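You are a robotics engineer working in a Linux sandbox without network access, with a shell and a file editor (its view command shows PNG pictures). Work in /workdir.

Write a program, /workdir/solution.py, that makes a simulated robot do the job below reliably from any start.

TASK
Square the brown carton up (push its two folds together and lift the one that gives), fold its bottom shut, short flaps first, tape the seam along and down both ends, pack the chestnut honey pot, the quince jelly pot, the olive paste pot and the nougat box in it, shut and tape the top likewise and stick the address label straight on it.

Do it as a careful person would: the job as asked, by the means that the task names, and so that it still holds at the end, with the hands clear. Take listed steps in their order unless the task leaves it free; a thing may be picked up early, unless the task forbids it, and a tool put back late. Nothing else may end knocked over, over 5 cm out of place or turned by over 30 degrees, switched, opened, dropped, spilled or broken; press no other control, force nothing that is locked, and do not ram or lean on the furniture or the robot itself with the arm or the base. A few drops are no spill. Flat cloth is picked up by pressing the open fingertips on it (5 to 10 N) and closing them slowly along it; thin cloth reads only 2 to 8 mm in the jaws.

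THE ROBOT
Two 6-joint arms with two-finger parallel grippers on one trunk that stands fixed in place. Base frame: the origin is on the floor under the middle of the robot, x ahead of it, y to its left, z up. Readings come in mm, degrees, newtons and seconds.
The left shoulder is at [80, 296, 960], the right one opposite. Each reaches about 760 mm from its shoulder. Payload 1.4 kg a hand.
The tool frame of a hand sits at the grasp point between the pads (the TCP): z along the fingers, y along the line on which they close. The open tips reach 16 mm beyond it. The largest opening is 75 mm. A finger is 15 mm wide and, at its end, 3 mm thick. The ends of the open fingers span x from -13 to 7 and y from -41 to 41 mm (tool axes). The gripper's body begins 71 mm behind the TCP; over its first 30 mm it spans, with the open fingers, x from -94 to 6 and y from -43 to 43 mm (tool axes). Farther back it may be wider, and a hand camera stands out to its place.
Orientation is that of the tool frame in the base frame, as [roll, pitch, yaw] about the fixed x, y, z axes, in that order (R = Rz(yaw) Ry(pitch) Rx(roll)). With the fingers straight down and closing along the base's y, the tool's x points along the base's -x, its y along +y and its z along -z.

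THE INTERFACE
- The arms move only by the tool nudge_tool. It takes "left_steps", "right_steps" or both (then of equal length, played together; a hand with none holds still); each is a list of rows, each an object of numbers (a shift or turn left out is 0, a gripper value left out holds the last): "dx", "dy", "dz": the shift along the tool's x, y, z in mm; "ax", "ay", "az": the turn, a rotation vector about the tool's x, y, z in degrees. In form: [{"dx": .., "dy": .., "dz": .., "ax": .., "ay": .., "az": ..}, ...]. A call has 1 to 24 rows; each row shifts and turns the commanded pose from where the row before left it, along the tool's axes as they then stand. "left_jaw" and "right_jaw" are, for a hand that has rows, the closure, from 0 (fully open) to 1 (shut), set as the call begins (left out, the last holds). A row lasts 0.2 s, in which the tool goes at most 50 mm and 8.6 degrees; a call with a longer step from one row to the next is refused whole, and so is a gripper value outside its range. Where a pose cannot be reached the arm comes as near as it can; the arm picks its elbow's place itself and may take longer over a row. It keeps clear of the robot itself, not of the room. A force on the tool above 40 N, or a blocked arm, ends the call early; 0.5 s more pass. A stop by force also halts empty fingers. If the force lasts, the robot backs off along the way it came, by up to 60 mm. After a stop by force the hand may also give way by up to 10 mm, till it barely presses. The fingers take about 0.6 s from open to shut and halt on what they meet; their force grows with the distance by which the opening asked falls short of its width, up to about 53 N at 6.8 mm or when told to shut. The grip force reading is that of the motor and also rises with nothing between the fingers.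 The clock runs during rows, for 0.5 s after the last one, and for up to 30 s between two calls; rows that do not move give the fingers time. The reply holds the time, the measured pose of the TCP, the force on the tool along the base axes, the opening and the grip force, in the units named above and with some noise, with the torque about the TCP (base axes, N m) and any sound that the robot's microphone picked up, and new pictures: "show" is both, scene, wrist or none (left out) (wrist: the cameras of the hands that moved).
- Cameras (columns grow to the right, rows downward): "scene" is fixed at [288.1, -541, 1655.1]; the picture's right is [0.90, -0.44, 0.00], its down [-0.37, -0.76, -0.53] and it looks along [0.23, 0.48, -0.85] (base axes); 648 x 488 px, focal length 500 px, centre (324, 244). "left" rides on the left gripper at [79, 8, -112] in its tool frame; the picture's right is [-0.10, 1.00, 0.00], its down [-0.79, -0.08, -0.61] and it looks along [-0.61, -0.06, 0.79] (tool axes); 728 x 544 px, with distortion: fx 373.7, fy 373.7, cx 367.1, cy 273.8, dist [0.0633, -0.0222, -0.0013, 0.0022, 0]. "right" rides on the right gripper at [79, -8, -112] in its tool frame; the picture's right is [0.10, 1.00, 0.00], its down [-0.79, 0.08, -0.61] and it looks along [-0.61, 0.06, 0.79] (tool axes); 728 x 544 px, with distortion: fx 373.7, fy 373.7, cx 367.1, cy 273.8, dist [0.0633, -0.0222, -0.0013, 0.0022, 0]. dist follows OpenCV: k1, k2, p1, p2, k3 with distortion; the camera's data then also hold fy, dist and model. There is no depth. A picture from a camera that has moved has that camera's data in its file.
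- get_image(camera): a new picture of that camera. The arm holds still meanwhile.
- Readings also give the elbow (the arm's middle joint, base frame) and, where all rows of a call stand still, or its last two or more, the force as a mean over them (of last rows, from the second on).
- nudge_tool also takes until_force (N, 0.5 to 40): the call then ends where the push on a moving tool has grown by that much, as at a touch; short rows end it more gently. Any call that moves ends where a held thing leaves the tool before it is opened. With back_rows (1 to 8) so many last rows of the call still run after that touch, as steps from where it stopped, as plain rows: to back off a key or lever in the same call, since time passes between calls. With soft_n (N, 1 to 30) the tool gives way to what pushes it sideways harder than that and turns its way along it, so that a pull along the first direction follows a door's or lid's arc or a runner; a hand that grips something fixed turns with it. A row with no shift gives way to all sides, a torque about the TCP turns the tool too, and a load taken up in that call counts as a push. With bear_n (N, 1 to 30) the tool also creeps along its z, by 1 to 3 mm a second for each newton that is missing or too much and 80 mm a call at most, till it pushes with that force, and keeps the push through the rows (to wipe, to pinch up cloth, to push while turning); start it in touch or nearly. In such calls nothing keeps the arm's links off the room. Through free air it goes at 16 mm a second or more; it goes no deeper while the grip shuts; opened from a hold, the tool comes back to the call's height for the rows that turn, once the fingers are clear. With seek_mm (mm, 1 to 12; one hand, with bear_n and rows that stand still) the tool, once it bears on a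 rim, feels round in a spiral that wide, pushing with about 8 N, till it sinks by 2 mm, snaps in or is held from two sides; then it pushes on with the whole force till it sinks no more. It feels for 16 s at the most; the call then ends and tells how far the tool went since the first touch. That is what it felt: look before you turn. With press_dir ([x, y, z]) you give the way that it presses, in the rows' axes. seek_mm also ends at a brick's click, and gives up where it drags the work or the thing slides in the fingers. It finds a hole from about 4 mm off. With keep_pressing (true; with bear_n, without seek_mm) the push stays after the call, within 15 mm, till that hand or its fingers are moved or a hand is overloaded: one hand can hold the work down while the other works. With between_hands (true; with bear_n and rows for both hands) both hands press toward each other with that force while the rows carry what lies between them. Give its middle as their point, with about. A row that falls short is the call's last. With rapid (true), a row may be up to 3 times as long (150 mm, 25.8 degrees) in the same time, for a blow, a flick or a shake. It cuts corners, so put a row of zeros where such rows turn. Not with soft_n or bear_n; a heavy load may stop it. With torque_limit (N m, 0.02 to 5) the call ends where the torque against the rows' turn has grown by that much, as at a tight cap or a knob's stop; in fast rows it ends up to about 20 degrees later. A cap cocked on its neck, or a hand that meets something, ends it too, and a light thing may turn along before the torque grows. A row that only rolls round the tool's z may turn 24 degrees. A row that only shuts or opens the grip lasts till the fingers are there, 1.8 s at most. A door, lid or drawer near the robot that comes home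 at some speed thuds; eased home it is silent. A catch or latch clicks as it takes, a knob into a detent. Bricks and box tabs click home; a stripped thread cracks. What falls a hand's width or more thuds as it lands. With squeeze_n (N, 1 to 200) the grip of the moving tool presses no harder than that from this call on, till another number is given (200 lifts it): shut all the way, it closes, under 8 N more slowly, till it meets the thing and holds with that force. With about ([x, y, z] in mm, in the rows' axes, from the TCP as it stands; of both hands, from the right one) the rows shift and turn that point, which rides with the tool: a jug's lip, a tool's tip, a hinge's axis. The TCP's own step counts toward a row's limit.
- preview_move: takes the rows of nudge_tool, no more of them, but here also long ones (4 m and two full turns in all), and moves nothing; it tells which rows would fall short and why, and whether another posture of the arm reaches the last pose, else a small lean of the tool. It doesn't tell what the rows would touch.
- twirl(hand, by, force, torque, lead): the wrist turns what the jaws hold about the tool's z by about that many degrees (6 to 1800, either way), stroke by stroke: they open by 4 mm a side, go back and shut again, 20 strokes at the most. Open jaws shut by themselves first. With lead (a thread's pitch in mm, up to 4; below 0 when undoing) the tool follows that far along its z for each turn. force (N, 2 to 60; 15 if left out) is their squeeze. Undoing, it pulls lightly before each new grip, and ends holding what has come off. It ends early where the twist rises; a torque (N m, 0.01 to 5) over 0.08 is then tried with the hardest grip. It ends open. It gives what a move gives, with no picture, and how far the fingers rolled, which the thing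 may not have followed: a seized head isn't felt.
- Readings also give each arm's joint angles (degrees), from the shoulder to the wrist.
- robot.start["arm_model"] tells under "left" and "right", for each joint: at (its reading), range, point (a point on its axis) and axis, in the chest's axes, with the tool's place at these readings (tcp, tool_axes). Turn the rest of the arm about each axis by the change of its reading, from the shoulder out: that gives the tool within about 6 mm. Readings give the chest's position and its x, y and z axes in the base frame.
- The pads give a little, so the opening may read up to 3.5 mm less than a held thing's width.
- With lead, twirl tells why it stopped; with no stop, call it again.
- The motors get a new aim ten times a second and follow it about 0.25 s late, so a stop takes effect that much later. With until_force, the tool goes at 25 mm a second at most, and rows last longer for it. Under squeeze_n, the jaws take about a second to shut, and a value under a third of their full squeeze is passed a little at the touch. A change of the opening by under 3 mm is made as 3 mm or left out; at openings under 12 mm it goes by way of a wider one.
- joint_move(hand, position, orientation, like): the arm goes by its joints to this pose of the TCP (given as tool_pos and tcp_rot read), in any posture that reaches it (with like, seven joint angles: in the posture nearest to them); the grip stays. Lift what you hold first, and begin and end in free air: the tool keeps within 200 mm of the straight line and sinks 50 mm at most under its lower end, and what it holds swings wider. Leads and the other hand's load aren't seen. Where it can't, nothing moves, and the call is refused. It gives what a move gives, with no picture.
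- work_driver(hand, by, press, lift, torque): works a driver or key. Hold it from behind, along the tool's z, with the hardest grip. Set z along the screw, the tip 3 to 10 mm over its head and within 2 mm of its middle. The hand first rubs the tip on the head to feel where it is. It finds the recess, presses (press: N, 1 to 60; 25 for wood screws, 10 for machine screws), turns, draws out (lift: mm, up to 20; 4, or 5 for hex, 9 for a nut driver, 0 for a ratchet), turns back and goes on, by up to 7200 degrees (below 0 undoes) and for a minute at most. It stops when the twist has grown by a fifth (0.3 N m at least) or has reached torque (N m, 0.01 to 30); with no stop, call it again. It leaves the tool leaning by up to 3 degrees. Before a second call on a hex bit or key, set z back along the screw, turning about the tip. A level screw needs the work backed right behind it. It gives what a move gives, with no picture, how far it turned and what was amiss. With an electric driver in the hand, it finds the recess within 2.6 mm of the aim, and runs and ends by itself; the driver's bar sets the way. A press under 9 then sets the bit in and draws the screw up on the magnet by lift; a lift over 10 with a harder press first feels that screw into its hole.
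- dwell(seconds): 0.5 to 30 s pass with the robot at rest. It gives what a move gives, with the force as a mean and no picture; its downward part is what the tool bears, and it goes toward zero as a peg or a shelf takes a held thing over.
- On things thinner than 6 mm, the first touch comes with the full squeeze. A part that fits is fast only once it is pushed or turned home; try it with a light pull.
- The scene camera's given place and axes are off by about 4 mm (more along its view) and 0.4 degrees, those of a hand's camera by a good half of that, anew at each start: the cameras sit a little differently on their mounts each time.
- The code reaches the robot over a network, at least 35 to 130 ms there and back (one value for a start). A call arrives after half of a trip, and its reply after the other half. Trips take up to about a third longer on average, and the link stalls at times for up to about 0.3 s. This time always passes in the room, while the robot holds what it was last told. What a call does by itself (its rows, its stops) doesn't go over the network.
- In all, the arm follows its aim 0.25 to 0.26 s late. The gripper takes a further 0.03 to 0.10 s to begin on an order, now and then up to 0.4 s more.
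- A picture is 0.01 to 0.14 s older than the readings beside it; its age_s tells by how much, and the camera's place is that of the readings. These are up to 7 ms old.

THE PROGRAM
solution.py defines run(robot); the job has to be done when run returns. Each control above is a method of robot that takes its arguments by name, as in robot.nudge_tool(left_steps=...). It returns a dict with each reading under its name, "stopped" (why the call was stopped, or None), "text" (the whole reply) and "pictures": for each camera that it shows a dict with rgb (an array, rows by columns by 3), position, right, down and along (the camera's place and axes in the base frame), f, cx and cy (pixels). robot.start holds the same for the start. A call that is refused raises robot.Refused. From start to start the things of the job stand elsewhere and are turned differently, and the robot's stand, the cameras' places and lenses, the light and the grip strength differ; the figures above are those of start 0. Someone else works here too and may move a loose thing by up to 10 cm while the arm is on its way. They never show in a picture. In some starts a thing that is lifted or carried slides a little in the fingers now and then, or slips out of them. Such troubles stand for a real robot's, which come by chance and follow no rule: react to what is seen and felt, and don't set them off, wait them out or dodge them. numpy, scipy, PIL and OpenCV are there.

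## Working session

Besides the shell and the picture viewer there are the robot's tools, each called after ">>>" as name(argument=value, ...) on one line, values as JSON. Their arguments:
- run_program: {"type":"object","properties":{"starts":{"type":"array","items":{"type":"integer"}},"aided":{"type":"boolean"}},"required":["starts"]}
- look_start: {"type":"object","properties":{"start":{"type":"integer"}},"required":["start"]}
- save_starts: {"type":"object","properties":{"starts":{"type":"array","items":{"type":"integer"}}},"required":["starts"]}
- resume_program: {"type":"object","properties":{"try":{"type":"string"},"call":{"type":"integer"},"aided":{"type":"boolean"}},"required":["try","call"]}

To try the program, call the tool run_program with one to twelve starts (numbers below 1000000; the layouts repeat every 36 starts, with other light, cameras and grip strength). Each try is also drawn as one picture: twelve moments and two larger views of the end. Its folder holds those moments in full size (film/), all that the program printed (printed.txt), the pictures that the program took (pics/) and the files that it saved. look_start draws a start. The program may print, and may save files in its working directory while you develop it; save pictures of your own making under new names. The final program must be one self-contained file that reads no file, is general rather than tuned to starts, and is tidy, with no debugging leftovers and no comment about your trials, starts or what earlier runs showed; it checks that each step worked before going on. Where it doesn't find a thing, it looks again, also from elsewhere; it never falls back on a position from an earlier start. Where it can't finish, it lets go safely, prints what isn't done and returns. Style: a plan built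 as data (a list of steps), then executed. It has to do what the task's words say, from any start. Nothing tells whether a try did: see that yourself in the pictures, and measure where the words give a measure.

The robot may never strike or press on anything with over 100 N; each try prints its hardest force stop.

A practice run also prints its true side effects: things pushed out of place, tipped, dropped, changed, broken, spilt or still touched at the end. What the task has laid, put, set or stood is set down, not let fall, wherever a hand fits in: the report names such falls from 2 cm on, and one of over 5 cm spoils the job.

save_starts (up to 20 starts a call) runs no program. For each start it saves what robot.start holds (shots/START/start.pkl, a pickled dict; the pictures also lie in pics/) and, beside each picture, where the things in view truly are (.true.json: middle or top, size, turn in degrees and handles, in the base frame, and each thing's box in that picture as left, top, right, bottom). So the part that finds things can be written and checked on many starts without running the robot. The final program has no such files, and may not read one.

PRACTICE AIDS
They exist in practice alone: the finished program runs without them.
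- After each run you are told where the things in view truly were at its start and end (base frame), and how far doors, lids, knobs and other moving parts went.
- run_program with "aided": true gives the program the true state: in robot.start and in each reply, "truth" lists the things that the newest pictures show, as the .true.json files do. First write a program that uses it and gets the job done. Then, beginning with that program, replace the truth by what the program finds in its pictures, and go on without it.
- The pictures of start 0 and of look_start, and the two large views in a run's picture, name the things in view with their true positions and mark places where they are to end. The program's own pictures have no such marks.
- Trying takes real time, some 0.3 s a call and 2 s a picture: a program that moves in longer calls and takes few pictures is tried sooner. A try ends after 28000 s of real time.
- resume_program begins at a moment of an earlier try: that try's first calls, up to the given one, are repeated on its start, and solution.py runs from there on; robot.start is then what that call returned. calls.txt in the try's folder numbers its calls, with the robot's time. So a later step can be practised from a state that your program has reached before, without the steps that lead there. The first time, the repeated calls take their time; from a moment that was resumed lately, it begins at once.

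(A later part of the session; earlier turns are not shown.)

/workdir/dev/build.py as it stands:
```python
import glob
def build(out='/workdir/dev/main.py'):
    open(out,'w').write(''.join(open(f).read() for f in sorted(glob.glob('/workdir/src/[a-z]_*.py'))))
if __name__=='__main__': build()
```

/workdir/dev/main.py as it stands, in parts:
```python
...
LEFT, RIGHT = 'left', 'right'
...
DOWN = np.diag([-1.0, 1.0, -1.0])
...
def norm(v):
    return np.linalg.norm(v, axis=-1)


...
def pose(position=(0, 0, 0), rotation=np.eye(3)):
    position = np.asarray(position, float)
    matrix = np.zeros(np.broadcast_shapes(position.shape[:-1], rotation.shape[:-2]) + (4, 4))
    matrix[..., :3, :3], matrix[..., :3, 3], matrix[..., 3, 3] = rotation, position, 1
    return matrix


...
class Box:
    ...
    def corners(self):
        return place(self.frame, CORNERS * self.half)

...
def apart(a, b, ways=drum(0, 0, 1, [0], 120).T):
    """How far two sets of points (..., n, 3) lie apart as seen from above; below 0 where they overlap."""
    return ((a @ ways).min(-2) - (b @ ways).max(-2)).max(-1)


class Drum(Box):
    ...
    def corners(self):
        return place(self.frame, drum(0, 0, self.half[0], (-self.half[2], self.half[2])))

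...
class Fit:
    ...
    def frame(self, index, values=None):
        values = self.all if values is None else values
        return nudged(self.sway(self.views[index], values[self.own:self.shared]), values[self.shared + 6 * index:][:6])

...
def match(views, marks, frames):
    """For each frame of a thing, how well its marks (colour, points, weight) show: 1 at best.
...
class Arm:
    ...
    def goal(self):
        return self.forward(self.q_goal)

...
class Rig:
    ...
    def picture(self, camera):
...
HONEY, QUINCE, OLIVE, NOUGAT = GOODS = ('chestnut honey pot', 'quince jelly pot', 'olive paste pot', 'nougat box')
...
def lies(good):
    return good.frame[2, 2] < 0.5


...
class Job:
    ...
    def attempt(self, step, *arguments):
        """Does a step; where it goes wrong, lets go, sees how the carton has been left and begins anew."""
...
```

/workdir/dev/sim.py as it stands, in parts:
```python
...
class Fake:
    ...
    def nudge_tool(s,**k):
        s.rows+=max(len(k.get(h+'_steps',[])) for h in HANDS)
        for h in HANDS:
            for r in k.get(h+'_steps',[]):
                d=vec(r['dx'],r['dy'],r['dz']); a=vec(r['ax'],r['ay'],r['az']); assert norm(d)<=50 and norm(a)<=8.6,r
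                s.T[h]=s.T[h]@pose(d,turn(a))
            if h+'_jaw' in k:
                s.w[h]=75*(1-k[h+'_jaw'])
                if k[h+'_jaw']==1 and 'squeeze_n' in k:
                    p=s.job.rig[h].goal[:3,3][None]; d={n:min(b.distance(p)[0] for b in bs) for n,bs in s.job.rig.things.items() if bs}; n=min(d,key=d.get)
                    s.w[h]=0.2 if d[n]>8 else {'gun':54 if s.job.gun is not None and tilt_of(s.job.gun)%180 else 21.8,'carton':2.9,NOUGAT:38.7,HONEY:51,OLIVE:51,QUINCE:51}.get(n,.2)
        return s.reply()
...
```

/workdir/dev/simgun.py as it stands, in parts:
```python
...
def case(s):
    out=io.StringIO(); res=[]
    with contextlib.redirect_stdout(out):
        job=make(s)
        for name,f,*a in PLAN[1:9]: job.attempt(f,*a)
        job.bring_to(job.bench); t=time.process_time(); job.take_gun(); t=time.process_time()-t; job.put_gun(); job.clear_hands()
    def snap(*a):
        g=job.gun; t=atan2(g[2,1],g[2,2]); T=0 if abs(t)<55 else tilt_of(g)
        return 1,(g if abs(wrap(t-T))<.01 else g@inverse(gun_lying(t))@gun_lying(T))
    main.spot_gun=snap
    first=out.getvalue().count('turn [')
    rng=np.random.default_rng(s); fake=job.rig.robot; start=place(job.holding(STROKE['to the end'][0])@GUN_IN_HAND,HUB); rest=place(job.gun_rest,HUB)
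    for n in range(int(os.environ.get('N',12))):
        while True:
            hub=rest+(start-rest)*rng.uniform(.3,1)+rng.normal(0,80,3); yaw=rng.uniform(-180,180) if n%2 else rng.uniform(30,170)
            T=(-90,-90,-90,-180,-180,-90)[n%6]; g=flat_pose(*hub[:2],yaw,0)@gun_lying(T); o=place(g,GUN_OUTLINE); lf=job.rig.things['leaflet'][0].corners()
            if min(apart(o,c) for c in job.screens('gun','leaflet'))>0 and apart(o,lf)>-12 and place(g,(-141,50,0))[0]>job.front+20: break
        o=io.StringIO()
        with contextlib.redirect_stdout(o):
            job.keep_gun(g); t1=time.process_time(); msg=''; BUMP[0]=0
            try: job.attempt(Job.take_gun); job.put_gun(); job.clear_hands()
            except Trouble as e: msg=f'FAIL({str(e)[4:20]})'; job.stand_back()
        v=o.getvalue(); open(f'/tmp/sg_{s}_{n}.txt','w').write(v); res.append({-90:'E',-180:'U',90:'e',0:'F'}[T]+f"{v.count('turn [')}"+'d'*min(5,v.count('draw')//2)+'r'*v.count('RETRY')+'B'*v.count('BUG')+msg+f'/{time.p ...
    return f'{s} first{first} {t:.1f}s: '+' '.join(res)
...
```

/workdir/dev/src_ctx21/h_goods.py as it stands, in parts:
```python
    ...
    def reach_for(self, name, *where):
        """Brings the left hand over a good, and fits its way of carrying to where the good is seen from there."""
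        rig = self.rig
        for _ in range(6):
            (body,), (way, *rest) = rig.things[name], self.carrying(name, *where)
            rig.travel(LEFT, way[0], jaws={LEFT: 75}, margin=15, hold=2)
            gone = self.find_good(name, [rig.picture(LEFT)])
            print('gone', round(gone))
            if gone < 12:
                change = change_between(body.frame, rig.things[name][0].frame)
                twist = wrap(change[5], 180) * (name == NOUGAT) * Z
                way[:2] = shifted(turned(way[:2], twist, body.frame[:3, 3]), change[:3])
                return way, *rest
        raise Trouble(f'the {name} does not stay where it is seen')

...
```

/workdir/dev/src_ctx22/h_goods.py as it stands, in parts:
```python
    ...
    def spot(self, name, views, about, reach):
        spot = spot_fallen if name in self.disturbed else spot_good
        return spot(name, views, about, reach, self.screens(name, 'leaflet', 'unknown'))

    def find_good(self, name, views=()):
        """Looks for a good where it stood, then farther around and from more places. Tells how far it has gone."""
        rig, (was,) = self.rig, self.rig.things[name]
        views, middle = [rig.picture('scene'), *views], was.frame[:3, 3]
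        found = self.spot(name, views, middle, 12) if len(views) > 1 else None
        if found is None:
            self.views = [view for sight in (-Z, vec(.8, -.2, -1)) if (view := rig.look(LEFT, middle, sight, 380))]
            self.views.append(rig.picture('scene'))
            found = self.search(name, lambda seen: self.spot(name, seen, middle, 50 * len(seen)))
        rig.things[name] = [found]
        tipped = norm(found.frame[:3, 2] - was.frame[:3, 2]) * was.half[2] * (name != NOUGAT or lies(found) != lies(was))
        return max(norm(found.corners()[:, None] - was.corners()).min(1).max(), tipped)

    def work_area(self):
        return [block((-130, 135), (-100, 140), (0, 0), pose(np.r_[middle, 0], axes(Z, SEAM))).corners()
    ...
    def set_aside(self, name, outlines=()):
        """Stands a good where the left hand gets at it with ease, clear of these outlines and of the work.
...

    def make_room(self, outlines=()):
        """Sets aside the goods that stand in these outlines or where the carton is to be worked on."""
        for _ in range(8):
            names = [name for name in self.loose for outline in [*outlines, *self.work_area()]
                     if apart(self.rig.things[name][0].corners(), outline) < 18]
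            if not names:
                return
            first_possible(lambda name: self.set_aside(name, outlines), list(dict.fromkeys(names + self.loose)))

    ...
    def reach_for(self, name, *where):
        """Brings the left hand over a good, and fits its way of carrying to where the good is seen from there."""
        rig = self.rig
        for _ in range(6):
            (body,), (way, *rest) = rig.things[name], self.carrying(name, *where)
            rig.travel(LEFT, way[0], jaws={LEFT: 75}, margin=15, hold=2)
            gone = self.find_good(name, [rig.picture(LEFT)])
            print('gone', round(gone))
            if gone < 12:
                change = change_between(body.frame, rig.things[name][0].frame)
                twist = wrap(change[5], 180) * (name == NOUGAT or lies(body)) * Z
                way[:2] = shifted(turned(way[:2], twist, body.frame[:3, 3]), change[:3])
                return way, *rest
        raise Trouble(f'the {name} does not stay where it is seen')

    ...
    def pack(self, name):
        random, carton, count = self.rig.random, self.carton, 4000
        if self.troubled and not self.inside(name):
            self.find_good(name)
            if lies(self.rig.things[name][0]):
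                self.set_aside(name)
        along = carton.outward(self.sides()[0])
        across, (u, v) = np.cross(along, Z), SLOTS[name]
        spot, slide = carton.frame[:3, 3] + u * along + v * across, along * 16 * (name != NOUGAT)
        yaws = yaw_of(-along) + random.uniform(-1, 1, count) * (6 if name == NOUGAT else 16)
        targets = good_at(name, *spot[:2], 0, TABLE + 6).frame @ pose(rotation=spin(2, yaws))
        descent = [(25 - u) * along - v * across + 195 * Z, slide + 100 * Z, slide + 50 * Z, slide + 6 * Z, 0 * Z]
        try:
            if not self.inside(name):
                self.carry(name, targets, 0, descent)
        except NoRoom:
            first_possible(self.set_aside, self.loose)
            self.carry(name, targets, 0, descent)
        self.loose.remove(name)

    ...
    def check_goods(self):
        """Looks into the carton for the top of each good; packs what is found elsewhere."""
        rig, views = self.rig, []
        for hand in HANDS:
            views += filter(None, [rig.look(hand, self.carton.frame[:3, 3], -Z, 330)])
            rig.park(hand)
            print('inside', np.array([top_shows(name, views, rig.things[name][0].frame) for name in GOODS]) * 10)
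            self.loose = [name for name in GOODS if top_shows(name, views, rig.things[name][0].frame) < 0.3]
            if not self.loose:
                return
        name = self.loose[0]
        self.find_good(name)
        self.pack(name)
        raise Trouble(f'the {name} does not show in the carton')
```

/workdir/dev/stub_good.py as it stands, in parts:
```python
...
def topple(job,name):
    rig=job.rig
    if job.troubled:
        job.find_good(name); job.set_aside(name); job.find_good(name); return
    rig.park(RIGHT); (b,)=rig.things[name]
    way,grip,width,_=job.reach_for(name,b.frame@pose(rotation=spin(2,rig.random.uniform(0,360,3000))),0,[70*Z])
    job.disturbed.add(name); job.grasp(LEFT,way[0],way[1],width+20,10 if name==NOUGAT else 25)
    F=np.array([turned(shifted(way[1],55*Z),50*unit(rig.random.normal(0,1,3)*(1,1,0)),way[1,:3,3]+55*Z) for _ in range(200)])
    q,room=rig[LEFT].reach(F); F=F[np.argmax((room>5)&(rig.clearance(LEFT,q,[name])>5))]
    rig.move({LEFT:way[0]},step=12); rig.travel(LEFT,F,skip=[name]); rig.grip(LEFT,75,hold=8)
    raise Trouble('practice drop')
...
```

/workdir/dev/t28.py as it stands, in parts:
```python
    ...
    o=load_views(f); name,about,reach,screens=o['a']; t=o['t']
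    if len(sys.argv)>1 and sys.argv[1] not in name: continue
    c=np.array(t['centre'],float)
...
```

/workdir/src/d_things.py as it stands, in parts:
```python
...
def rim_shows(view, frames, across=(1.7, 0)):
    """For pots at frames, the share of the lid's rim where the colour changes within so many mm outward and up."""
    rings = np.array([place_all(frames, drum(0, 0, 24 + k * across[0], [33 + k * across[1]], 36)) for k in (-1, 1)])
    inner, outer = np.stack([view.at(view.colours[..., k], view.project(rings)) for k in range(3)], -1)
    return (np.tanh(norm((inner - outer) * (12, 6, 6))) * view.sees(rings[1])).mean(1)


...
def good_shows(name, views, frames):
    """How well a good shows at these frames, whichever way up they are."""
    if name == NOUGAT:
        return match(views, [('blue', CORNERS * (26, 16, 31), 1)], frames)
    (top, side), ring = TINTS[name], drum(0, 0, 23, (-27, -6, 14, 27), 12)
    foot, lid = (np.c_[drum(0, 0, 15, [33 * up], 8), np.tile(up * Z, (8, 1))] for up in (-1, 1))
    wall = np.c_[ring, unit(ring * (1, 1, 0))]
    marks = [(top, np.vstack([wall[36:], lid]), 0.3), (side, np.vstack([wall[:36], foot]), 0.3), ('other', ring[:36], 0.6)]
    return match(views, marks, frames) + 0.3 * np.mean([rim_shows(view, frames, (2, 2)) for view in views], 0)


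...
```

```bash
cd /workdir && cat dev/simgood.py; grep -n "def choose" -A42 src/c_rig.py; grep -n "def clearance" -A28 src/c_rig.py
```

```text
from sim import *
def g(s):
    out=io.StringIO(); R=[]
    with contextlib.redirect_stdout(out):
        job=make(s); main.spot_fallen=main.spot_good; job.find_the_rest(); job.make_room(); rig=job.rig; rig.park(RIGHT)
        job.keep(Carton((0,0,0),90,-90).folded(BOTTOM,dict.fromkeys(range(4),90)).placed(job.packing,1,SEAM)); r=np.random.default_rng(s)
        for k in range(12):
            n=GOODS[k%4]; rig.park(LEFT); was=rig.things[n]
            while True:
                b=good_at(n,*(was[0].frame[:2,3]+r.normal(0,50,2)),r.uniform(0,360),way_up=WAYS_UP[r.integers(1,3) if n==NOUGAT else 1])
                if min(apart(b.corners(),c) for c in job.screens(n))>0 and b.frame[0,3]>job.front+20: break
            rig.things[n]=[b]; a=wrap(yaw_of(b.frame[:3,2])-yaw_of(b.frame[:3,3]-shoulder_axis(LEFT)))
            tag=f"{n[0]}{a:.0f}/{norm((b.frame[:3,3]-shoulder_axis(LEFT))[:2]):.0f}/{min(apart(b.corners(),c) for c in job.screens(n)):.0f}"
            try: job.attempt(Job.set_aside,n); R.append('ok' if not job.troubled else 'ok2')
            except Trouble as e: R.append(tag); rig.things[n]=was
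    return f"{s}: {' '.join(R)} {out.getvalue().count('BUG')}"
if __name__=='__main__':
    with mp.Pool(2) as p: print('\n'.join(p.map(g,[int(a) for a in sys.argv[1:]])))
166:    def choose(self, hand, ways, cost, skip=(), width=None, work=None, margin=15.0, need=4.0, **others):
167-        """Of many ways (n, k, 4, 4) to do a thing, the cheapest that the hand can follow in the clear: its index."""
168-        q, room = self[hand].reach(ways)
169-        room = room.min(1)
170-        cost = cost + 3 * np.maximum(14 - room, 0) + 0.5 * np.maximum(np.abs(q[..., 4] - 90).max(1) - 50, 0)
171-        jumps = (np.abs(np.diff(q, axis=1)).max(-1) > 100) & (norm(np.diff(ways[..., :3, 3], axis=1)) < 80)
172-        order = np.argsort(cost)
173-        order = order[((room > 5) & ~jumps.any(1))[order]][:1500]
174-        best, least = None, np.inf
175-        for part in np.array_split(order, len(order) // 30 + 1):
176-            if not len(part) or cost[part[0]] > least:
177-                break
178-            gap = self.clearance(hand, q[part], skip, width, work, **others).min(1)
179-            total = np.where(gap < need - self.leeway, np.inf, cost[part] + 3 * np.maximum(margin - gap, 0))
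180-            if total.min() < least:
181-                best, least = part[total.argmin()], total.min()
182-                self.chosen = vec(room[best], gap[total.argmin()], least)  # dev
183-        if best is None:
184-            raise NoRoom(f'the {hand} hand has no room at {ways[0, 0, :3, 3].round()}')
185-        return best
186-
187-    def joint_line(self, hand, a, b, step, twist):
188-        """Joint angles along the line from a (left out) to b, so close that each is one row's way."""
189-        frames = forward(hand, np.linspace(a, b, 9))
190-        shift = norm(np.diff(frames[:, :3, 3], axis=0)).max()
191-        angle = norm(turn_of(np.swapaxes(frames[:-1, :3, :3], 1, 2) @ frames[1:, :3, :3])).max()
192-        return np.linspace(a, b, max(1, int(np.ceil(8 * max(shift / step, angle / twist)))) + 1)[1:]
193-
194-    def route(self, hand, goal, margin=22.0, skip=(), tries=250):
195-        """Joint angles of waypoints on a clear way to the goal; None if no way is found."""
196-        arm = self[hand]
197-        ends = np.array([arm.q_goal, goal])
198-        tight = np.minimum(self.clearance(hand, ends, skip) - 2, margin)
199-
200-        def clear(a, b):
201-            line = self.joint_line(hand, a, b, 15, 5)
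202-            away = np.abs(line[:, None] - ends).max(-1)
203-            need = np.minimum(margin, (tight + np.maximum(away - 2, 0) * 0.8).min(-1))
204-            return (self.clearance(hand, line, skip) >= need).all()
205-
206-        def shortcut(points):
207-            kept = [0]
208-            while kept[-1] < len(points) - 1:
137:    def clearance(self, hand, q, skip=(), width=None, work=None, other=None, apart=8.0):
138-        """Least distance from an arm at q (..., 6) to the things, the table, the trunk and the other arm.
139-
140-        work: blocks that the fingertips may touch; then they may touch the table too.
141-        """
142-        middles, radii = self[hand].balls(q, width)
143-        gap = middles[..., 2] - TABLE
144-        if work is not None:
145-            for box in work:
146-                gap = np.minimum(gap, box.distance(middles))
147-            gap[..., -len(MAY_TOUCH):] += MAY_TOUCH
148-        for name, boxes in [('trunk', TRUNK), *self.things.items()]:
149-            if name not in (*skip, self[LEFT].carried, self[RIGHT].carried):
150-                for box in boxes:
151-                    gap = np.minimum(gap, box.distance(middles))
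152-        if 'other' not in skip:
153-            theirs, their_radii = self[LEFT if hand == RIGHT else RIGHT].balls(other)
154-            square = ((middles ** 2).sum(-1)[..., None] + (theirs ** 2).sum(-1)[..., None, :]
155-                      - 2 * middles @ np.swapaxes(theirs, -1, -2))
156-            gap = np.minimum(gap, (np.sqrt(np.maximum(square, 0)) - their_radii).min(-1) - apart)
157-        for which in HANDS:
158-            base = norm(middles - shoulder_axis(which) + 20 * Z) - 73
159-            gap[..., UPPER.stop:] = np.minimum(gap, base)[..., UPPER.stop:]
160-        load = slice(-len(MAY_TOUCH) - len(self[hand].load), -len(MAY_TOUCH))
161-        for part, links in ((RIDING, UPPER), (load, LOWER)):
162-            own = norm(middles[..., part, None, :] - middles[..., None, links, :]) - radii[links]
163-            gap[..., part] = np.minimum(gap[..., part], own.min(-1))
164-        return (gap - radii).min(-1)
165-
```

```bash
cd /workdir && python - <<'E'
p='src/h_goods.py'; s=open(p).read()
def sub(a,b):
    global s
    assert s.count(a)==1,a
    s=s.replace(a,b)
sub('''        views, middle = [rig.picture('scene'), *views], was.frame[:3, 3]
        found = self.spot(name, views, middle, 12) if len(views) > 1 else None
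''','''        middle = was.frame[:3, 3]
        found = self.spot(name, [rig.picture('scene'), *views], middle, 12) if views else None
''')
sub('''        rig.things[name] = [found]
        tipped = norm(found.frame[:3, 2] - was.frame[:3, 2]) * was.half[2] * (name != NOUGAT or lies(found) != lies(was))
        return max(norm(found.corners()[:, None] - was.corners()).min(1).max(), tipped)
''','''        rig.things[name] = [found]
        if not lies(found):
            self.disturbed.discard(name)
        return norm(found.corners()[:, None] - was.corners()).min(1).max()
''')
sub('''            gone = self.find_good(name, [rig.picture(LEFT)])
''','''            gone = 0 if lies(body) else self.find_good(name, [rig.picture(LEFT)])
''')
sub("(name == NOUGAT or lies(body)) * Z\n","(name == NOUGAT) * Z\n")
sub('''    def make_room(self, outlines=()):''','''    def stand_up(self, name):
        """Finds a good again and rights it if it has fallen over; goods that leave the hand no room there go aside."""
        self.find_good(name)
        (body,) = self.rig.things[name]
        if not lies(body):
            return None
        gaps = {other: apart(body.corners(), self.rig.things[other][0].corners()) for other in self.loose if other != name}
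        for other in sorted((other for other in gaps if gaps[other] < 100), key=gaps.get):
            with suppress(NoRoom):
                return self.set_aside(name)
            with suppress(NoRoom):
                self.set_aside(other, [body.corners()])
        return self.set_aside(name)

    def make_room(self, outlines=()):''')
sub('''            self.find_good(name)
            if lies(self.rig.things[name][0]):
                self.set_aside(name)
''','''            self.stand_up(name)
''')
sub('''        """Sets aside the goods that stand in these outlines or where the carton is to be worked on."""
''','''        """Sets aside the goods that stand in these outlines or where the carton is to be worked on."""
        for name in sorted(self.disturbed & set(self.loose)):
            self.stand_up(name)
''')
sub('''        name = self.loose[0]
        self.find_good(name)
        self.pack(name)
''','''        name = self.loose[0]
        self.disturbed.add(name)
        self.stand_up(name)
        self.pack(name)
''')
open(p,'w').write(s)
p='dev/simgood.py'; s=open(p).read()
sub("job.attempt(Job.set_aside,n)","job.attempt(Job.stand_up,n)")
sub("R.append(tag);","R.append(tag+min((k for k in rig.things if k!=n),key=lambda k:min(apart(b.corners(),x.corners()) for x in rig.things[k]))[:3]);")
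open(p,'w').write(s)
E
python dev/build.py; cat /tmp/simreg.txt; grep -n "make_room" src/*.py; diff dev/src_ctx21/h_goods.py src/h_goods.py | head -150
```

```text
1 ok [693c 4831r 94p 47s aside2 b[ 420 -120] p[380 -55]]
9 ok |22:left [529. -38. 796.] [750c 5272r 105p 63s aside3 b[ 420 -120] p[380 -55]]
11 ok [701c 4936r 98p 57s aside3 b[ 420 -120] p[380 -55]]
19 ok [723c 5049r 98p 59s aside3 b[ 400 -145] p[360 -80]]
src/f_square.py:133:            self.make_room([state.rim() for state in path]
src/g_flaps.py:248:        self.make_room()
src/h_goods.py:64:    def make_room(self, outlines=()):
5c5,6
<         return spot_good(name, views, about, reach, self.screens(name, 'leaflet', 'unknown'))
---
>         spot = spot_fallen if name in self.disturbed else spot_good
>         return spot(name, views, about, reach, self.screens(name, 'leaflet', 'unknown'))
10,11c11,12
<         views, middle = [rig.picture('scene'), *views], was.frame[:3, 3]
<         found = self.spot(name, views, middle, 12) if len(views) > 1 else None
---
>         middle = was.frame[:3, 3]
>         found = self.spot(name, [rig.picture('scene'), *views], middle, 12) if views else None
16a18,19
>         if not lies(found):
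>             self.disturbed.discard(name)
24,25c27,31
<         """Stands a good where the left hand gets at it with ease, clear of these outlines and of the work."""
<         rig, count = self.rig, 4000
---
>         """Stands a good where the left hand gets at it with ease, clear of these outlines and of the work.
> 
>         One that lies so that the wrist can't right it is first laid there crosswise to the arm.
>         """
>         rig, count, descent = self.rig, 10000, [95 * Z, 30 * Z, 5 * Z, -1 * Z]
32,33c38,47
<         targets = pose(spots[:, 0], spin(2, yaw_of(away.T) + yaws)) @ good_at(name, 0, 0).frame
<         self.carry(name, targets, cost, [95 * Z, 30 * Z, 5 * Z, -1 * Z])
---
>         places = pose(spots[:, 0], spin(2, yaw_of(away.T) + yaws))
>         try:
>             self.carry(name, places @ good_at(name, 0, 0).frame, cost, descent)
>         except NoRoom:
>             (body,) = rig.things[name]
>             if not lies(body):
>                 raise
>             lying = inverse(flat_pose(*body.frame[:2, 3], yaw_of(body.frame[:3, 2]), 0)) @ body.frame
>             self.carry(name, places @ lying, cost + np.abs(np.abs(yaws) - 90), descent)
>             self.carry(name, places @ good_at(name, 0, 0).frame, cost, descent)
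35a50,63
>     def stand_up(self, name):
>         """Finds a good again and rights it if it has fallen over; goods that leave the hand no room there go aside."""
>         self.find_good(name)
>         (body,) = self.rig.things[name]
>         if not lies(body):
>             return None
>         gaps = {other: apart(body.corners(), self.rig.things[other][0].corners()) for other in self.loose if other != name}
>         for other in sorted((other for other in gaps if gaps[other] < 100), key=gaps.get):
>             with suppress(NoRoom):
>                 return self.set_aside(name)
>             with suppress(NoRoom):
>                 self.set_aside(other, [body.corners()])
>         return self.set_aside(name)
> 
37a66,67
>         for name in sorted(self.disturbed & set(self.loose)):
>             self.stand_up(name)
48a79
>         tilts, depth, work = (np.r_[-95:-38, 38:95], 27, []) if lies(body) else (np.r_[-45:46], 14, None)
51,53c82,84
<             tilt, stretch = rig.random.uniform(-45, 45, count), rig.random.choice([0, 0, 10, 20], count)
<             grips = pose((body.half[2] - 14) * Z, spin(2, 90 - 90 * axis) @ DOWN @ spin(1, tilt))
<             turns = rig.random.choice([0, 180], count) if name == NOUGAT else rig.random.uniform(0, 360, count)
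---
>             tilt, stretch = rig.random.choice(tilts, count), rig.random.choice([0, 0, 10, 20], count)
>             grips = pose((body.half[2] - depth) * Z, spin(2, 90 - 90 * axis) @ DOWN @ spin(1, tilt))
>             turns = rig.random.choice([0, 180], count) if name == NOUGAT or lies(body) else rig.random.uniform(0, 360, count)
59c90
<             k = rig.choose(LEFT, ways, cost + 0.1 * np.abs(tilt) + 0.5 * stretch, [name], 2 * body.half[axis] + 6)
---
>             k = rig.choose(LEFT, ways, cost + 0.1 * np.abs(tilt) + 0.5 * stretch, [name], 2 * body.half[axis] + 6, work)
70c101
<             gone = self.find_good(name, [rig.picture(LEFT)])
---
>             gone = 0 if lies(body) else self.find_good(name, [rig.picture(LEFT)])
82a114
>         self.disturbed.add(name)
95a128,129
>         if not lies(body):
>             self.disturbed.remove(name)
100c134
<             self.find_good(name)
---
>             self.stand_up(name)
129c163,164
<         self.find_good(name)
---
>         self.disturbed.add(name)
>         self.stand_up(name)
```

```bash
cd /workdir/dev && sleep 100; cat /tmp/simreg.txt; time OPENBLAS_NUM_THREADS=1 python simgood.py 8 3 9 20
```

```text
1 ok [693c 4831r 94p 47s aside2 b[ 420 -120] p[380 -55]]
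9 ok |22:left [529. -38. 796.] [750c 5272r 105p 63s aside3 b[ 420 -120] p[380 -55]]
11 ok [701c 4936r 98p 57s aside3 b[ 420 -120] p[380 -55]]
19 ok [723c 5049r 98p 59s aside3 b[ 400 -145] p[360 -80]]
23 ok [715c 5018r 98p 50s aside4 b[ 420 -120] p[380 -55]]
24 ok [700c 4983r 96p 41s aside2 b[ 395 -150] p[360 -90]]
29 ok [704c 4888r 96p 49s aside2 b[ 420 -120] p[380 -55]]
32 ok [760c 5311r 104p 45s aside3 b[ 415 -120] p[380 -55]]
8: ok2 ok ok n-46/335/5oli ok ok ok n138/384/15oli ok ok ok n92/419/40che 0
3: c-154/274/43car ok2 ok n-123/255/42oli c34/269/83car ok2 ok n132/262/5oli ok ok ok ok 0
9: ok ok ok2 ok ok ok ok n0/439/24car ok ok ok n26/469/19qui 0
20: ok ok ok n93/536/92che ok ok ok ok ok ok ok n82/495/28oli 0
real	1m20.895s
user	2m15.266s
sys	0m1.723s
```

```bash
cd /workdir/dev && python - <<'E'
s=open('sim.py').read()
s=s.replace("NOUGAT:38.7,","NOUGAT:np.abs(s.job.rig.things[NOUGAT][0].frame[:3,:3].T@s.job.rig[h].goal[:3,1])@(60,40,70)-1.3,")
open('sim.py','w').write(s)
s=open('simgood.py').read()
s=s.replace("n=GOODS[k%4];","n=GOODS[int(os.environ.get('G',k%4))];").replace("[:3]); rig","[:3]+str(e)[-22:]); rig").replace("range(12)","range(int(os.environ.get('N',12)))")
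open('simgood.py','w').write(s)
E
time G=3 N=6 OPENBLAS_NUM_THREADS=1 python simgood.py 8 20
```

```text
8: ok ok ok ok ok ok 0
20: ok n34/490/7cheom at [556. 319. 810.] ok n30/451/38cheom at [517. 276. 810.] ok ok 0
real	0m19.039s
user	0m29.576s
sys	0m0.790s
```

```bash
cd /workdir && sed -i 's/job.find_good(name); job.set_aside(name); job.find_good(name); return/job.stand_up(name); return/' dev/stub_good.py && python dev/build.py && python dev/final.py dev/solution_122.py && cp dev/stub_good.py solution.py
```

```text
unused attr lift
2835 lines; longest 130 ; over 130: 0
```

>>> run_program(starts=[332,350], aided=true)

```text
start 332: the program ran to its end; ended at 254 s after 161 calls; force stops 0; side effects: pk honey was dropped, not set down; pk quince was dropped, not set down; pk olives was dropped, not set down; chestnut honey pot was let fall 5 cm into its place; quince jelly pot was let fall 6 cm into its place; olive paste pot was let fall 5 cm into its place; picture: runs/122_start332/film.png
truly, at the start (base frame, mm): brown carton middle [449.0, -51.0, 722.0], turned -77.0 degrees; chestnut honey pot middle [427.0, 157.0, 753.0], turned -100.0 degrees; brown carton inside top [406.0, -61.0, 803.0], turned -77.0 degrees; quince jelly pot middle [400.0, 242.0, 753.0], turned -33.0 degrees; olive paste pot middle [342.0, 353.0, 753.0], turned 53.0 degrees; nougat box middle [469.0, 353.0, 755.0], turned 147.0 degrees; address label middle [590.0, 212.0, 795.0], turned -89.0 degrees; brown carton left bottom flap middle [358.0, -41.0, 728.0], turned to 0.0 degrees (shut 90.0, open 0.0); brown carton front bottom flap middle [360.0, -71.0, 722.0], turned to 0.0 degrees (shut 90.0, open 0.0); brown carton left wall middle [443.0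, -21.0, 728.0], turned to 2.0 degrees (shut 90.0, open 0.0); brown carton back bottom flap middle [396.0, -227.0, 731.0], turned to 0.0 degrees (shut 90.0, open 0.0); brown carton left top flap middle [528.0, -2.0, 728.0], turned to 0.0 degrees (shut 90.0, open 0.0); brown carton right bottom flap middle [407.0, -255.0, 725.0], turned to -0.0 degrees (shut 90.0, open 0.0); brown carton back wall middle [485.0, -206.0, 731.0], turned to 178.0 degrees (shut 90.0, open 0.0); brown carton front top flap middle [539.0, -30.0, 722.0], turned to 0.0 degrees (shut 90.0, open 0.0); brown carton right wall middle [492.0, -236.0, 725.0], turned to 2.0 degrees (shut 90.0, open 0.0)
truly, at the end (base frame, mm): brown carton middle [449.0, -51.0, 722.0], turned -77.0 degrees; chestnut honey pot middle [465.0, 141.0, 753.0], turned -92.0 degrees; quince jelly pot middle [436.0, 249.0, 753.0], turned -23.0 degrees; olive paste pot middle [371.0, 320.0, 753.0], turned 49.0 degrees; nougat box middle [472.0, 375.0, 755.0], turned 149.0 degrees; address label middle [590.0, 212.0, 795.0], turned -89.0 degrees; red tape gun middle [451.0, -459.0, 749.0], turned 7.0 degrees; brown carton right bottom flap middle [407.0, -255.0, 725.0], turned to -0.0 degrees (shut 90.0, open 0.0); brown carton back bottom flap middle [396.0, -227.0, 731.0], turned to 0.0 degrees (shut 90.0, open 0.0); label feeder middle [616.0, 212.0, 757.0], turned -89.0 degrees; brown carton right wall middle [492.0, -236.0, 725.0], turned to 2.0 degrees (shut 90.0, open 0.0); brown carton back wall middle [485.0, -206.0, 731.0], turned to 178.0 degrees (shut 90.0, open 0.0)
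truly, parts that move: brown carton left bottom flap turns from 90 (shut) to 0 (open) degrees: 0 at the start, 0 to 0 on the way, 0 at the end; brown carton front bottom flap turns from 90 (shut) to 0 (open) degrees: 0 at the start, 0 to 0 on the way, 0 at the end; brown carton left wall turns from 90 (shut) to 0 (open) degrees: 2 at the start, 2 to 2 on the way, 2 at the end; brown carton back bottom flap turns from 90 (shut) to 0 (open) degrees: 0 at the start, 0 to 0 on the way, 0 at the end; brown carton left top flap turns from 90 (shut) to 0 (open) degrees: 0 at the start, 0 to 0 on the way, 0 at the end; brown carton right bottom flap turns from 90 (shut) to 0 (open) degrees: -0 at the start, -0 to -0 on the way, -0 at the end; brown carton back wall turns from 90 (shut) to 0 (open) degrees: 178 at the start, 178 to 178 on the way, 178 at the end; brown carton front top flap turns from 90 (shut) to 0 (open) degrees: 0 at the start, 0 to 0 on the way, 0 at the end
done 215s cpu12

start 350: the program ran to its end; ended at 455 s after 266 calls; force stops 0; side effects: pk nougat was dropped, not set down; nougat box was let fall 5 cm into its place; picture: runs/122_start350/film.png
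truly, at the start (base frame, mm): brown carton middle [487.0, -54.0, 722.0], turned -75.0 degrees; chestnut honey pot middle [416.0, 160.0, 753.0], turned 26.0 degrees; brown carton inside top [444.0, -66.0, 803.0], turned -75.0 degrees; quince jelly pot middle [367.0, 299.0, 753.0], turned 137.0 degrees; olive paste pot middle [546.0, 293.0, 753.0], turned -21.0 degrees; nougat box middle [523.0, 172.0, 755.0], turned 145.0 degrees; address label middle [641.0, 181.0, 795.0], turned -104.0 degrees; brown carton left bottom flap middle [394.0, -49.0, 728.0], turned to 0.0 degrees (shut 90.0, open 0.0); brown carton front bottom flap middle [399.0, -79.0, 722.0], turned to 0.0 degrees (shut 90.0, open 0.0); brown carton left wall middle [479.0, -25.0, 728.0], turned to 2.0 degrees (shut 90.0, open 0.0); label feeder middle [666.0, 175.0, 757.0], turned -104.0 degrees; brown carton back bottom flap middle [441.0, -233.0, 731.0], turned to 0.0 degrees (shut 90.0, open 0.0); brown carton left top flap middle [563.0, -2.0, 728.0], turned to 0.0 degrees (shut 90.0, open 0.0); brown carton right bottom flap middle [453.0, -261.0, 725.0], turned to -0.0 degrees (shut 90.0, open 0.0); brown carton front top flap middle [575.0, -30.0, 722.0], turned to 0.0 degrees (shut 90.0, open 0.0); brown carton back wall middle [529.0, -208.0, 731.0], turned to 178.0 degrees (shut 90.0, open 0.0)
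truly, at the end (base frame, mm): 
truly, parts that move: brown carton left bottom flap turns from 90 (shut) to 0 (open) degrees: 0 at the start, 0 to 0 on the way, 0 at the end; brown carton front bottom flap turns from 90 (shut) to 0 (open) degrees: 0 at the start, 0 to 0 on the way, 0 at the end; brown carton left wall turns from 90 (shut) to 0 (open) degrees: 2 at the start, 2 to 2 on the way, 2 at the end; brown carton back bottom flap turns from 90 (shut) to 0 (open) degrees: 0 at the start, 0 to 0 on the way, 0 at the end; brown carton left top flap turns from 90 (shut) to 0 (open) degrees: 0 at the start, 0 to 0 on the way, 0 at the end; brown carton right bottom flap turns from 90 (shut) to 0 (open) degrees: -0 at the start, -0 to -0 on the way, -0 at the end; brown carton front top flap turns from 90 (shut) to 0 (open) degrees: 0 at the start, 0 to 0 on the way, 0 at the end; brown carton back wall turns from 90 (shut) to 0 (open) degrees: 178 at the start, 178 to 178 on the way, 178 at the end
done 398s cpu18
```

```bash
cd /workdir && cp dev/solution_122.py solution.py; for s in 332 350; do echo == $s; grep -E "true|aside|RETRY|>>|Stopped|gone|grasp" runs/122_start$s/log.txt | cut -c1-150 | head -70; done
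```

```text
== 332
>> 0 find the flat carton 0s
>> 1 find the other things 60s
>> 2 me 87s
>> 3 room 87s
>> 4 practice chestnut honey pot 88s
gone 60
gone 3
   grasp [ 0.4  0.  -0.5 -0.3  0.3 -0.2] 51.3
RETRY practice drop
   true 90 chest 3 150 [465.0, 141.0, 753.0] -92.0 0 mine (array([461., 147., 753.]), 0)
>> 5 practice quince jelly pot 127s
gone 4
   grasp [-1.2 -0.3 -0.2 -0.2  0.2  0.3] 51.3
RETRY practice drop
   true 114 quinc 3 150 [436.0, 249.0, 753.0] -23.0 0 mine (array([431., 254., 753.]), 0)
>> 6 practice olive paste pot 156s
gone 3
   grasp [-0.2 -1.3  0.3 -0.3 -0.1  0.2] 51.3
RETRY practice drop
   true 136 olive 3 150 [371.0, 320.0, 753.0] 49.0 0 mine (array([364., 324., 753.]), 0)
>> 7 practice nougat box 185s
gone 2
   grasp [-0.4 -1.7  0.9 -0.2  0.2 -0.1] 38.7
RETRY practice drop
   true 160 nouga 3 150 [472.0, 375.0, 755.0] 149.0 0 mine (array([468., 382., 755.]), 0)
== 350
>> 0 find the flat carton 0s
>> 1 find the other things 63s
>> 2 me 90s
>> 3 room 90s
gone 2
   grasp [ 0.5  1.4  1.2 -0.2  0.1  0.5] 51.3
aside chestnut honey pot [408.1 429. ]
>> 4 practice chestnut honey pot 114s
gone 4
   grasp [-0.1  1.7 -0.1  0.3  0.2  0. ] 51.2
RETRY practice drop
   true 100 chest 3 150 [429.0, 418.0, 753.0] 86.0 0 mine (array([426., 415., 753.]), 0)
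>> 5 practice quince jelly pot 145s
gone 4
   grasp [-0.3 -0.3  0.1 -0.4  0.2 -0.4] 51.2
RETRY practice drop
   true 124 quinc 3 150 [423.0, 288.0, 746.0] 60.0 90 mine (array([415., 285., 746.]), -30)
gone 0
   grasp [-0.9 -0.5  1.2 -0.2 -0.2  0.5] 51.2
gone 3
   grasp [ 0.3 -1.8 -1.  -0.5  0.1  0.3] 51.3
aside olive paste pot [524.5 392.9]
gone 0
   grasp [ 4.2  1.4  0.6  0.2 -0.8 -0.1] 51.3
gone 2
   grasp [ 0.7 -0.4 -0.1 -0.4 -0.   0.3] 51.0
aside chestnut honey pot [401.9 432.2]
gone 0
   grasp [-2.3  0.7 -1.9  0.2  0.4 -0.3] 51.2
aside quince jelly pot [444.  324.7]
>> 6 practice olive paste pot 306s
gone 5
   grasp [ 1.2 -1.  -0.2 -0.3 -0.   0.3] 51.3
RETRY practice drop
   true 226 olive 3 150 [530.0, 374.0, 746.0] 13.0 90 mine (array([525., 377., 746.]), 103)
gone 0
   grasp [-0.6  0.5 -0.   0.1  0.5  0.1] 51.7
aside olive paste pot [378.7 249.7]
>> 7 practice nougat box 366s
gone 3
   grasp [-0.8  0.2  0.5  0.2 -0.2  0.3] 38.8
RETRY practice drop
   true 265 nouga 3 150 [523.0, 172.0, 755.0] 145.0 0 mine (array([536., 124., 755.]), 0)
```

View /workdir/runs/122_start350/film.png

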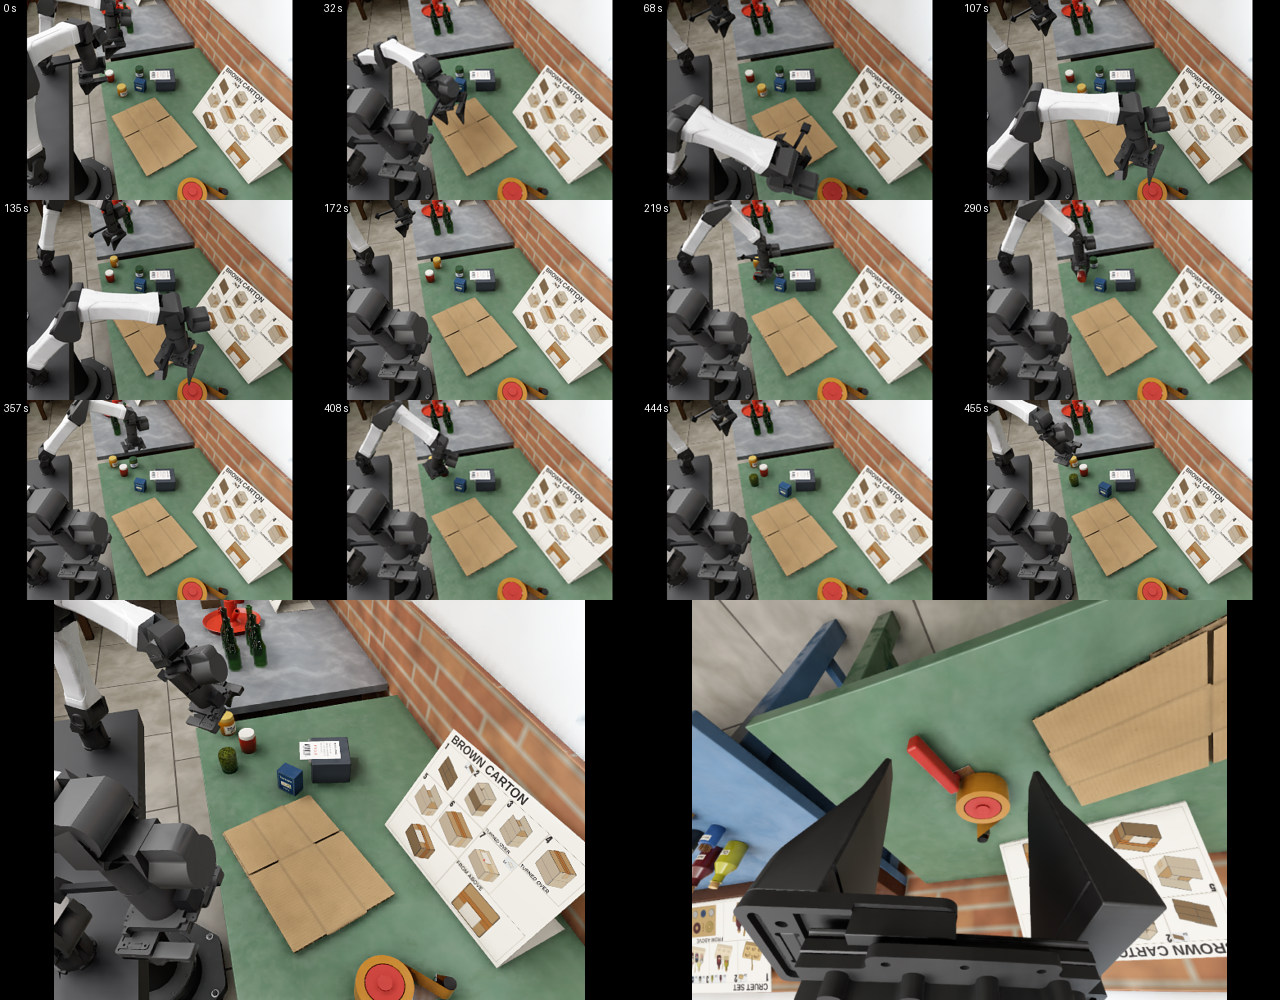

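```bash
cd /workdir/dev && sed -i "s/if len(sys.argv)>1 and sys.argv\[1\] not in name: continue/if len(sys.argv)>1 and (sys.argv[1] not in name or reach==12): continue/" t28.py && OPENBLAS_NUM_THREADS=1 python t28.py olive
```

```text
start336/sf_266 oli 3 150 0 (0, array([-0., -5.]), '')  0.22 0.83  0.08 0.7 1.1
start350/sf_194 oli 3 150 90 (90, array([-2.,  1.]), -2)  0.31 0.85  0.41 0.85 1.0
start350/sf_205 oli 3 150 90 (90, array([-4., -2.]), -2)  0.3 0.84  0.38 0.86 1.0
start350/sf_220 oli 3 150 90 (90, array([-2.,  1.]), -2)  0.29 0.85  0.37 0.85 1.0
start350/sf_237 oli 3 150 90 (90, array([-3., -6.]), 0)  0.31 0.83  0.36 0.85 1.0
start350/sf_252 oli 3 150 90 (90, array([-3., -5.]), 0)  0.29 0.83  0.37 0.85 1.0
start332/sf_136 oli 3 150 0 (0, array([-7.,  4.]), '')  0.24 0.83  0.11 0.6 1.1
start350/sf_226 oli 3 150 90 (90, array([-5.,  3.]), 0)  0.24 0.85  0.47 0.97 1.1
```

View /workdir/v/m.png

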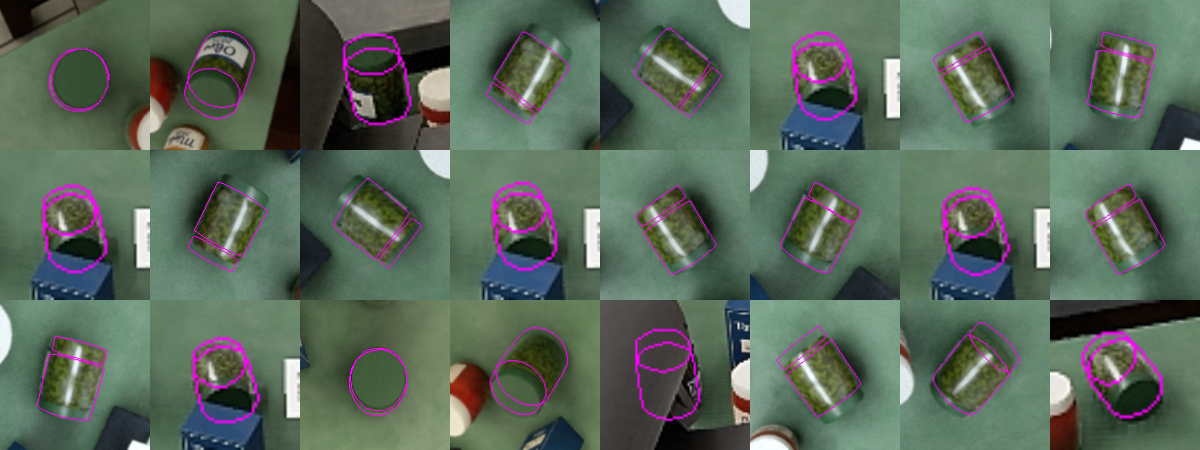

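```bash
cd /workdir && python - <<'E'
p='src/d_things.py'; s=open(p).read()
def sub(a,b):
    global s
    assert s.count(a)==1,a
    s=s.replace(a,b)
sub('''    return match(views, marks, frames) + 0.3 * np.mean([rim_shows(view, frames, (2, 2)) for view in views], 0)
''','''    rims = [rim_shows(view, frames @ pose(rotation=end), (2, 2)) for view in views for end in (np.eye(3), DOWN)]
    return match(views, marks, frames) + 0.5 * np.mean(rims, 0)
''')
open(p,'w').write(s)
E
python dev/build.py; cd dev; OPENBLAS_NUM_THREADS=1 python t28.py ' ' ; OPENBLAS_NUM_THREADS=1 python t28.py olive >/dev/null
```

```text
start332/sf_81 che 3 150 90 (90, array([-4.,  6.]), 2)  0.27 0.97  0.66 1.18 1.6
start332/sf_90 che 3 150 90 (90, array([-4.,  5.]), 1)  0.26 0.96  0.65 1.19 1.6
start332/sf_99 che 3 150 90 (90, array([-5.,  5.]), 1)  0.28 0.97  0.64 1.18 1.5
start336/sf_133 che 3 150 90 (90, array([-3., -6.]), 0)  0.28 1.0  0.75 1.26 1.6
start336/sf_139 che 2 100 90 (90, array([-0., -4.]), -1)  0.42 0.99  0.76 1.08 1.1
start336/sf_159 che 3 150 0 (0, array([-0., -5.]), '')  0.88 1.43  0.3 0.99 1.5
start336/sf_184 qui 3 150 0 (0, array([-1., -7.]), '')  0.92 1.32  0.33 0.97 1.6
start336/sf_186 qui 4 200 0 (0, array([-1., -8.]), '')  0.92 1.34  0.32 0.96 2.0
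start336/sf_209 qui 3 150 0 (0, array([-1., -5.]), '')  0.92 1.32  0.33 0.98 1.5
start336/sf_217 qui 3 150 0 (0, array([ 0., -8.]), '')  0.73 1.03  0.2 0.88 1.4
start336/sf_266 oli 3 150 0 (0, array([-0., -5.]), '')  0.22 0.94  0.12 0.84 1.6
start336/sf_312 nou 3 150 90 (90, array([ 1., -5.]), 4)  0.82 0.83  0.94 0.86  0.09 0.57 0.1
start336/sf_320 nou 3 150 90 (90, array([ 2., -6.]), 4)  0.82 0.86  0.94 0.9  0.13 0.6 0.1
start336/sf_340 nou 3 150 0 (0, array([-0., -5.]), '')  0.83 0.83  0.18 0.61  0.57 0.67 0.1
start350/sf_101 che 3 150 90 (90, array([-4., -5.]), 1)  0.32 1.11  0.75 1.29 1.5
start350/sf_124 che 3 150 0 (0, array([-3., -3.]), '')  0.92 1.46  0.44 1.05 1.6
start350/sf_147 qui 3 150 90 (90, array([-4., -2.]), 0)  0.29 1.15  0.71 1.3 1.6
start350/sf_171 qui 3 150 0 (0, array([-3., -3.]), '')  0.96 1.36  0.31 0.95 1.6
start350/sf_194 oli 3 150 90 (90, array([-1.,  1.]), -1)  0.31 1.0  0.42 0.97 1.7
start350/sf_205 oli 3 150 90 (90, array([-3., -2.]), 1)  0.3 1.0  0.42 0.98 1.7
start350/sf_220 oli 3 150 90 (90, array([-2.,  1.]), -2)  0.29 1.01  0.37 0.98 1.7
start350/sf_237 oli 3 150 90 (90, array([-3., -6.]), 0)  0.31 1.0  0.36 0.98 1.7
start350/sf_252 oli 3 150 90 (90, array([-3., -5.]), 0)  0.28 0.99  0.37 0.98 1.6
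start332/sf_90 che 3 150 0 (0, array([-4.,  6.]), '')  0.79 1.22  0.31 0.86 1.6
start332/sf_114 qui 3 150 0 (0, array([-5.,  4.]), '')  0.96 1.27  0.22 0.87 1.6
start332/sf_136 oli 3 150 0 (0, array([-7.,  4.]), '')  0.24 0.91  0.12 0.66 1.6
start332/sf_160 nou 3 150 0 (0, array([-4.,  7.]), '')  0.93 0.86  0.72 0.67  0.18 0.61 0.1
start350/sf_100 che 3 150 0 (0, array([-3., -3.]), '')  0.88 1.47  0.47 1.05 1.6
start350/sf_124 qui 3 150 90 (90, array([-7., -3.]), -180)  0.34 1.2  0.78 1.29 1.5
start350/sf_226 oli 3 150 90 (90, array([-5.,  3.]), 0)  0.27 1.01  0.47 1.11 1.4
start350/sf_265 nou 3 150 0 (0, array([ 13., -48.]), '')  0.96 0.92  0.71 0.71  0.21 0.61 0.1
```

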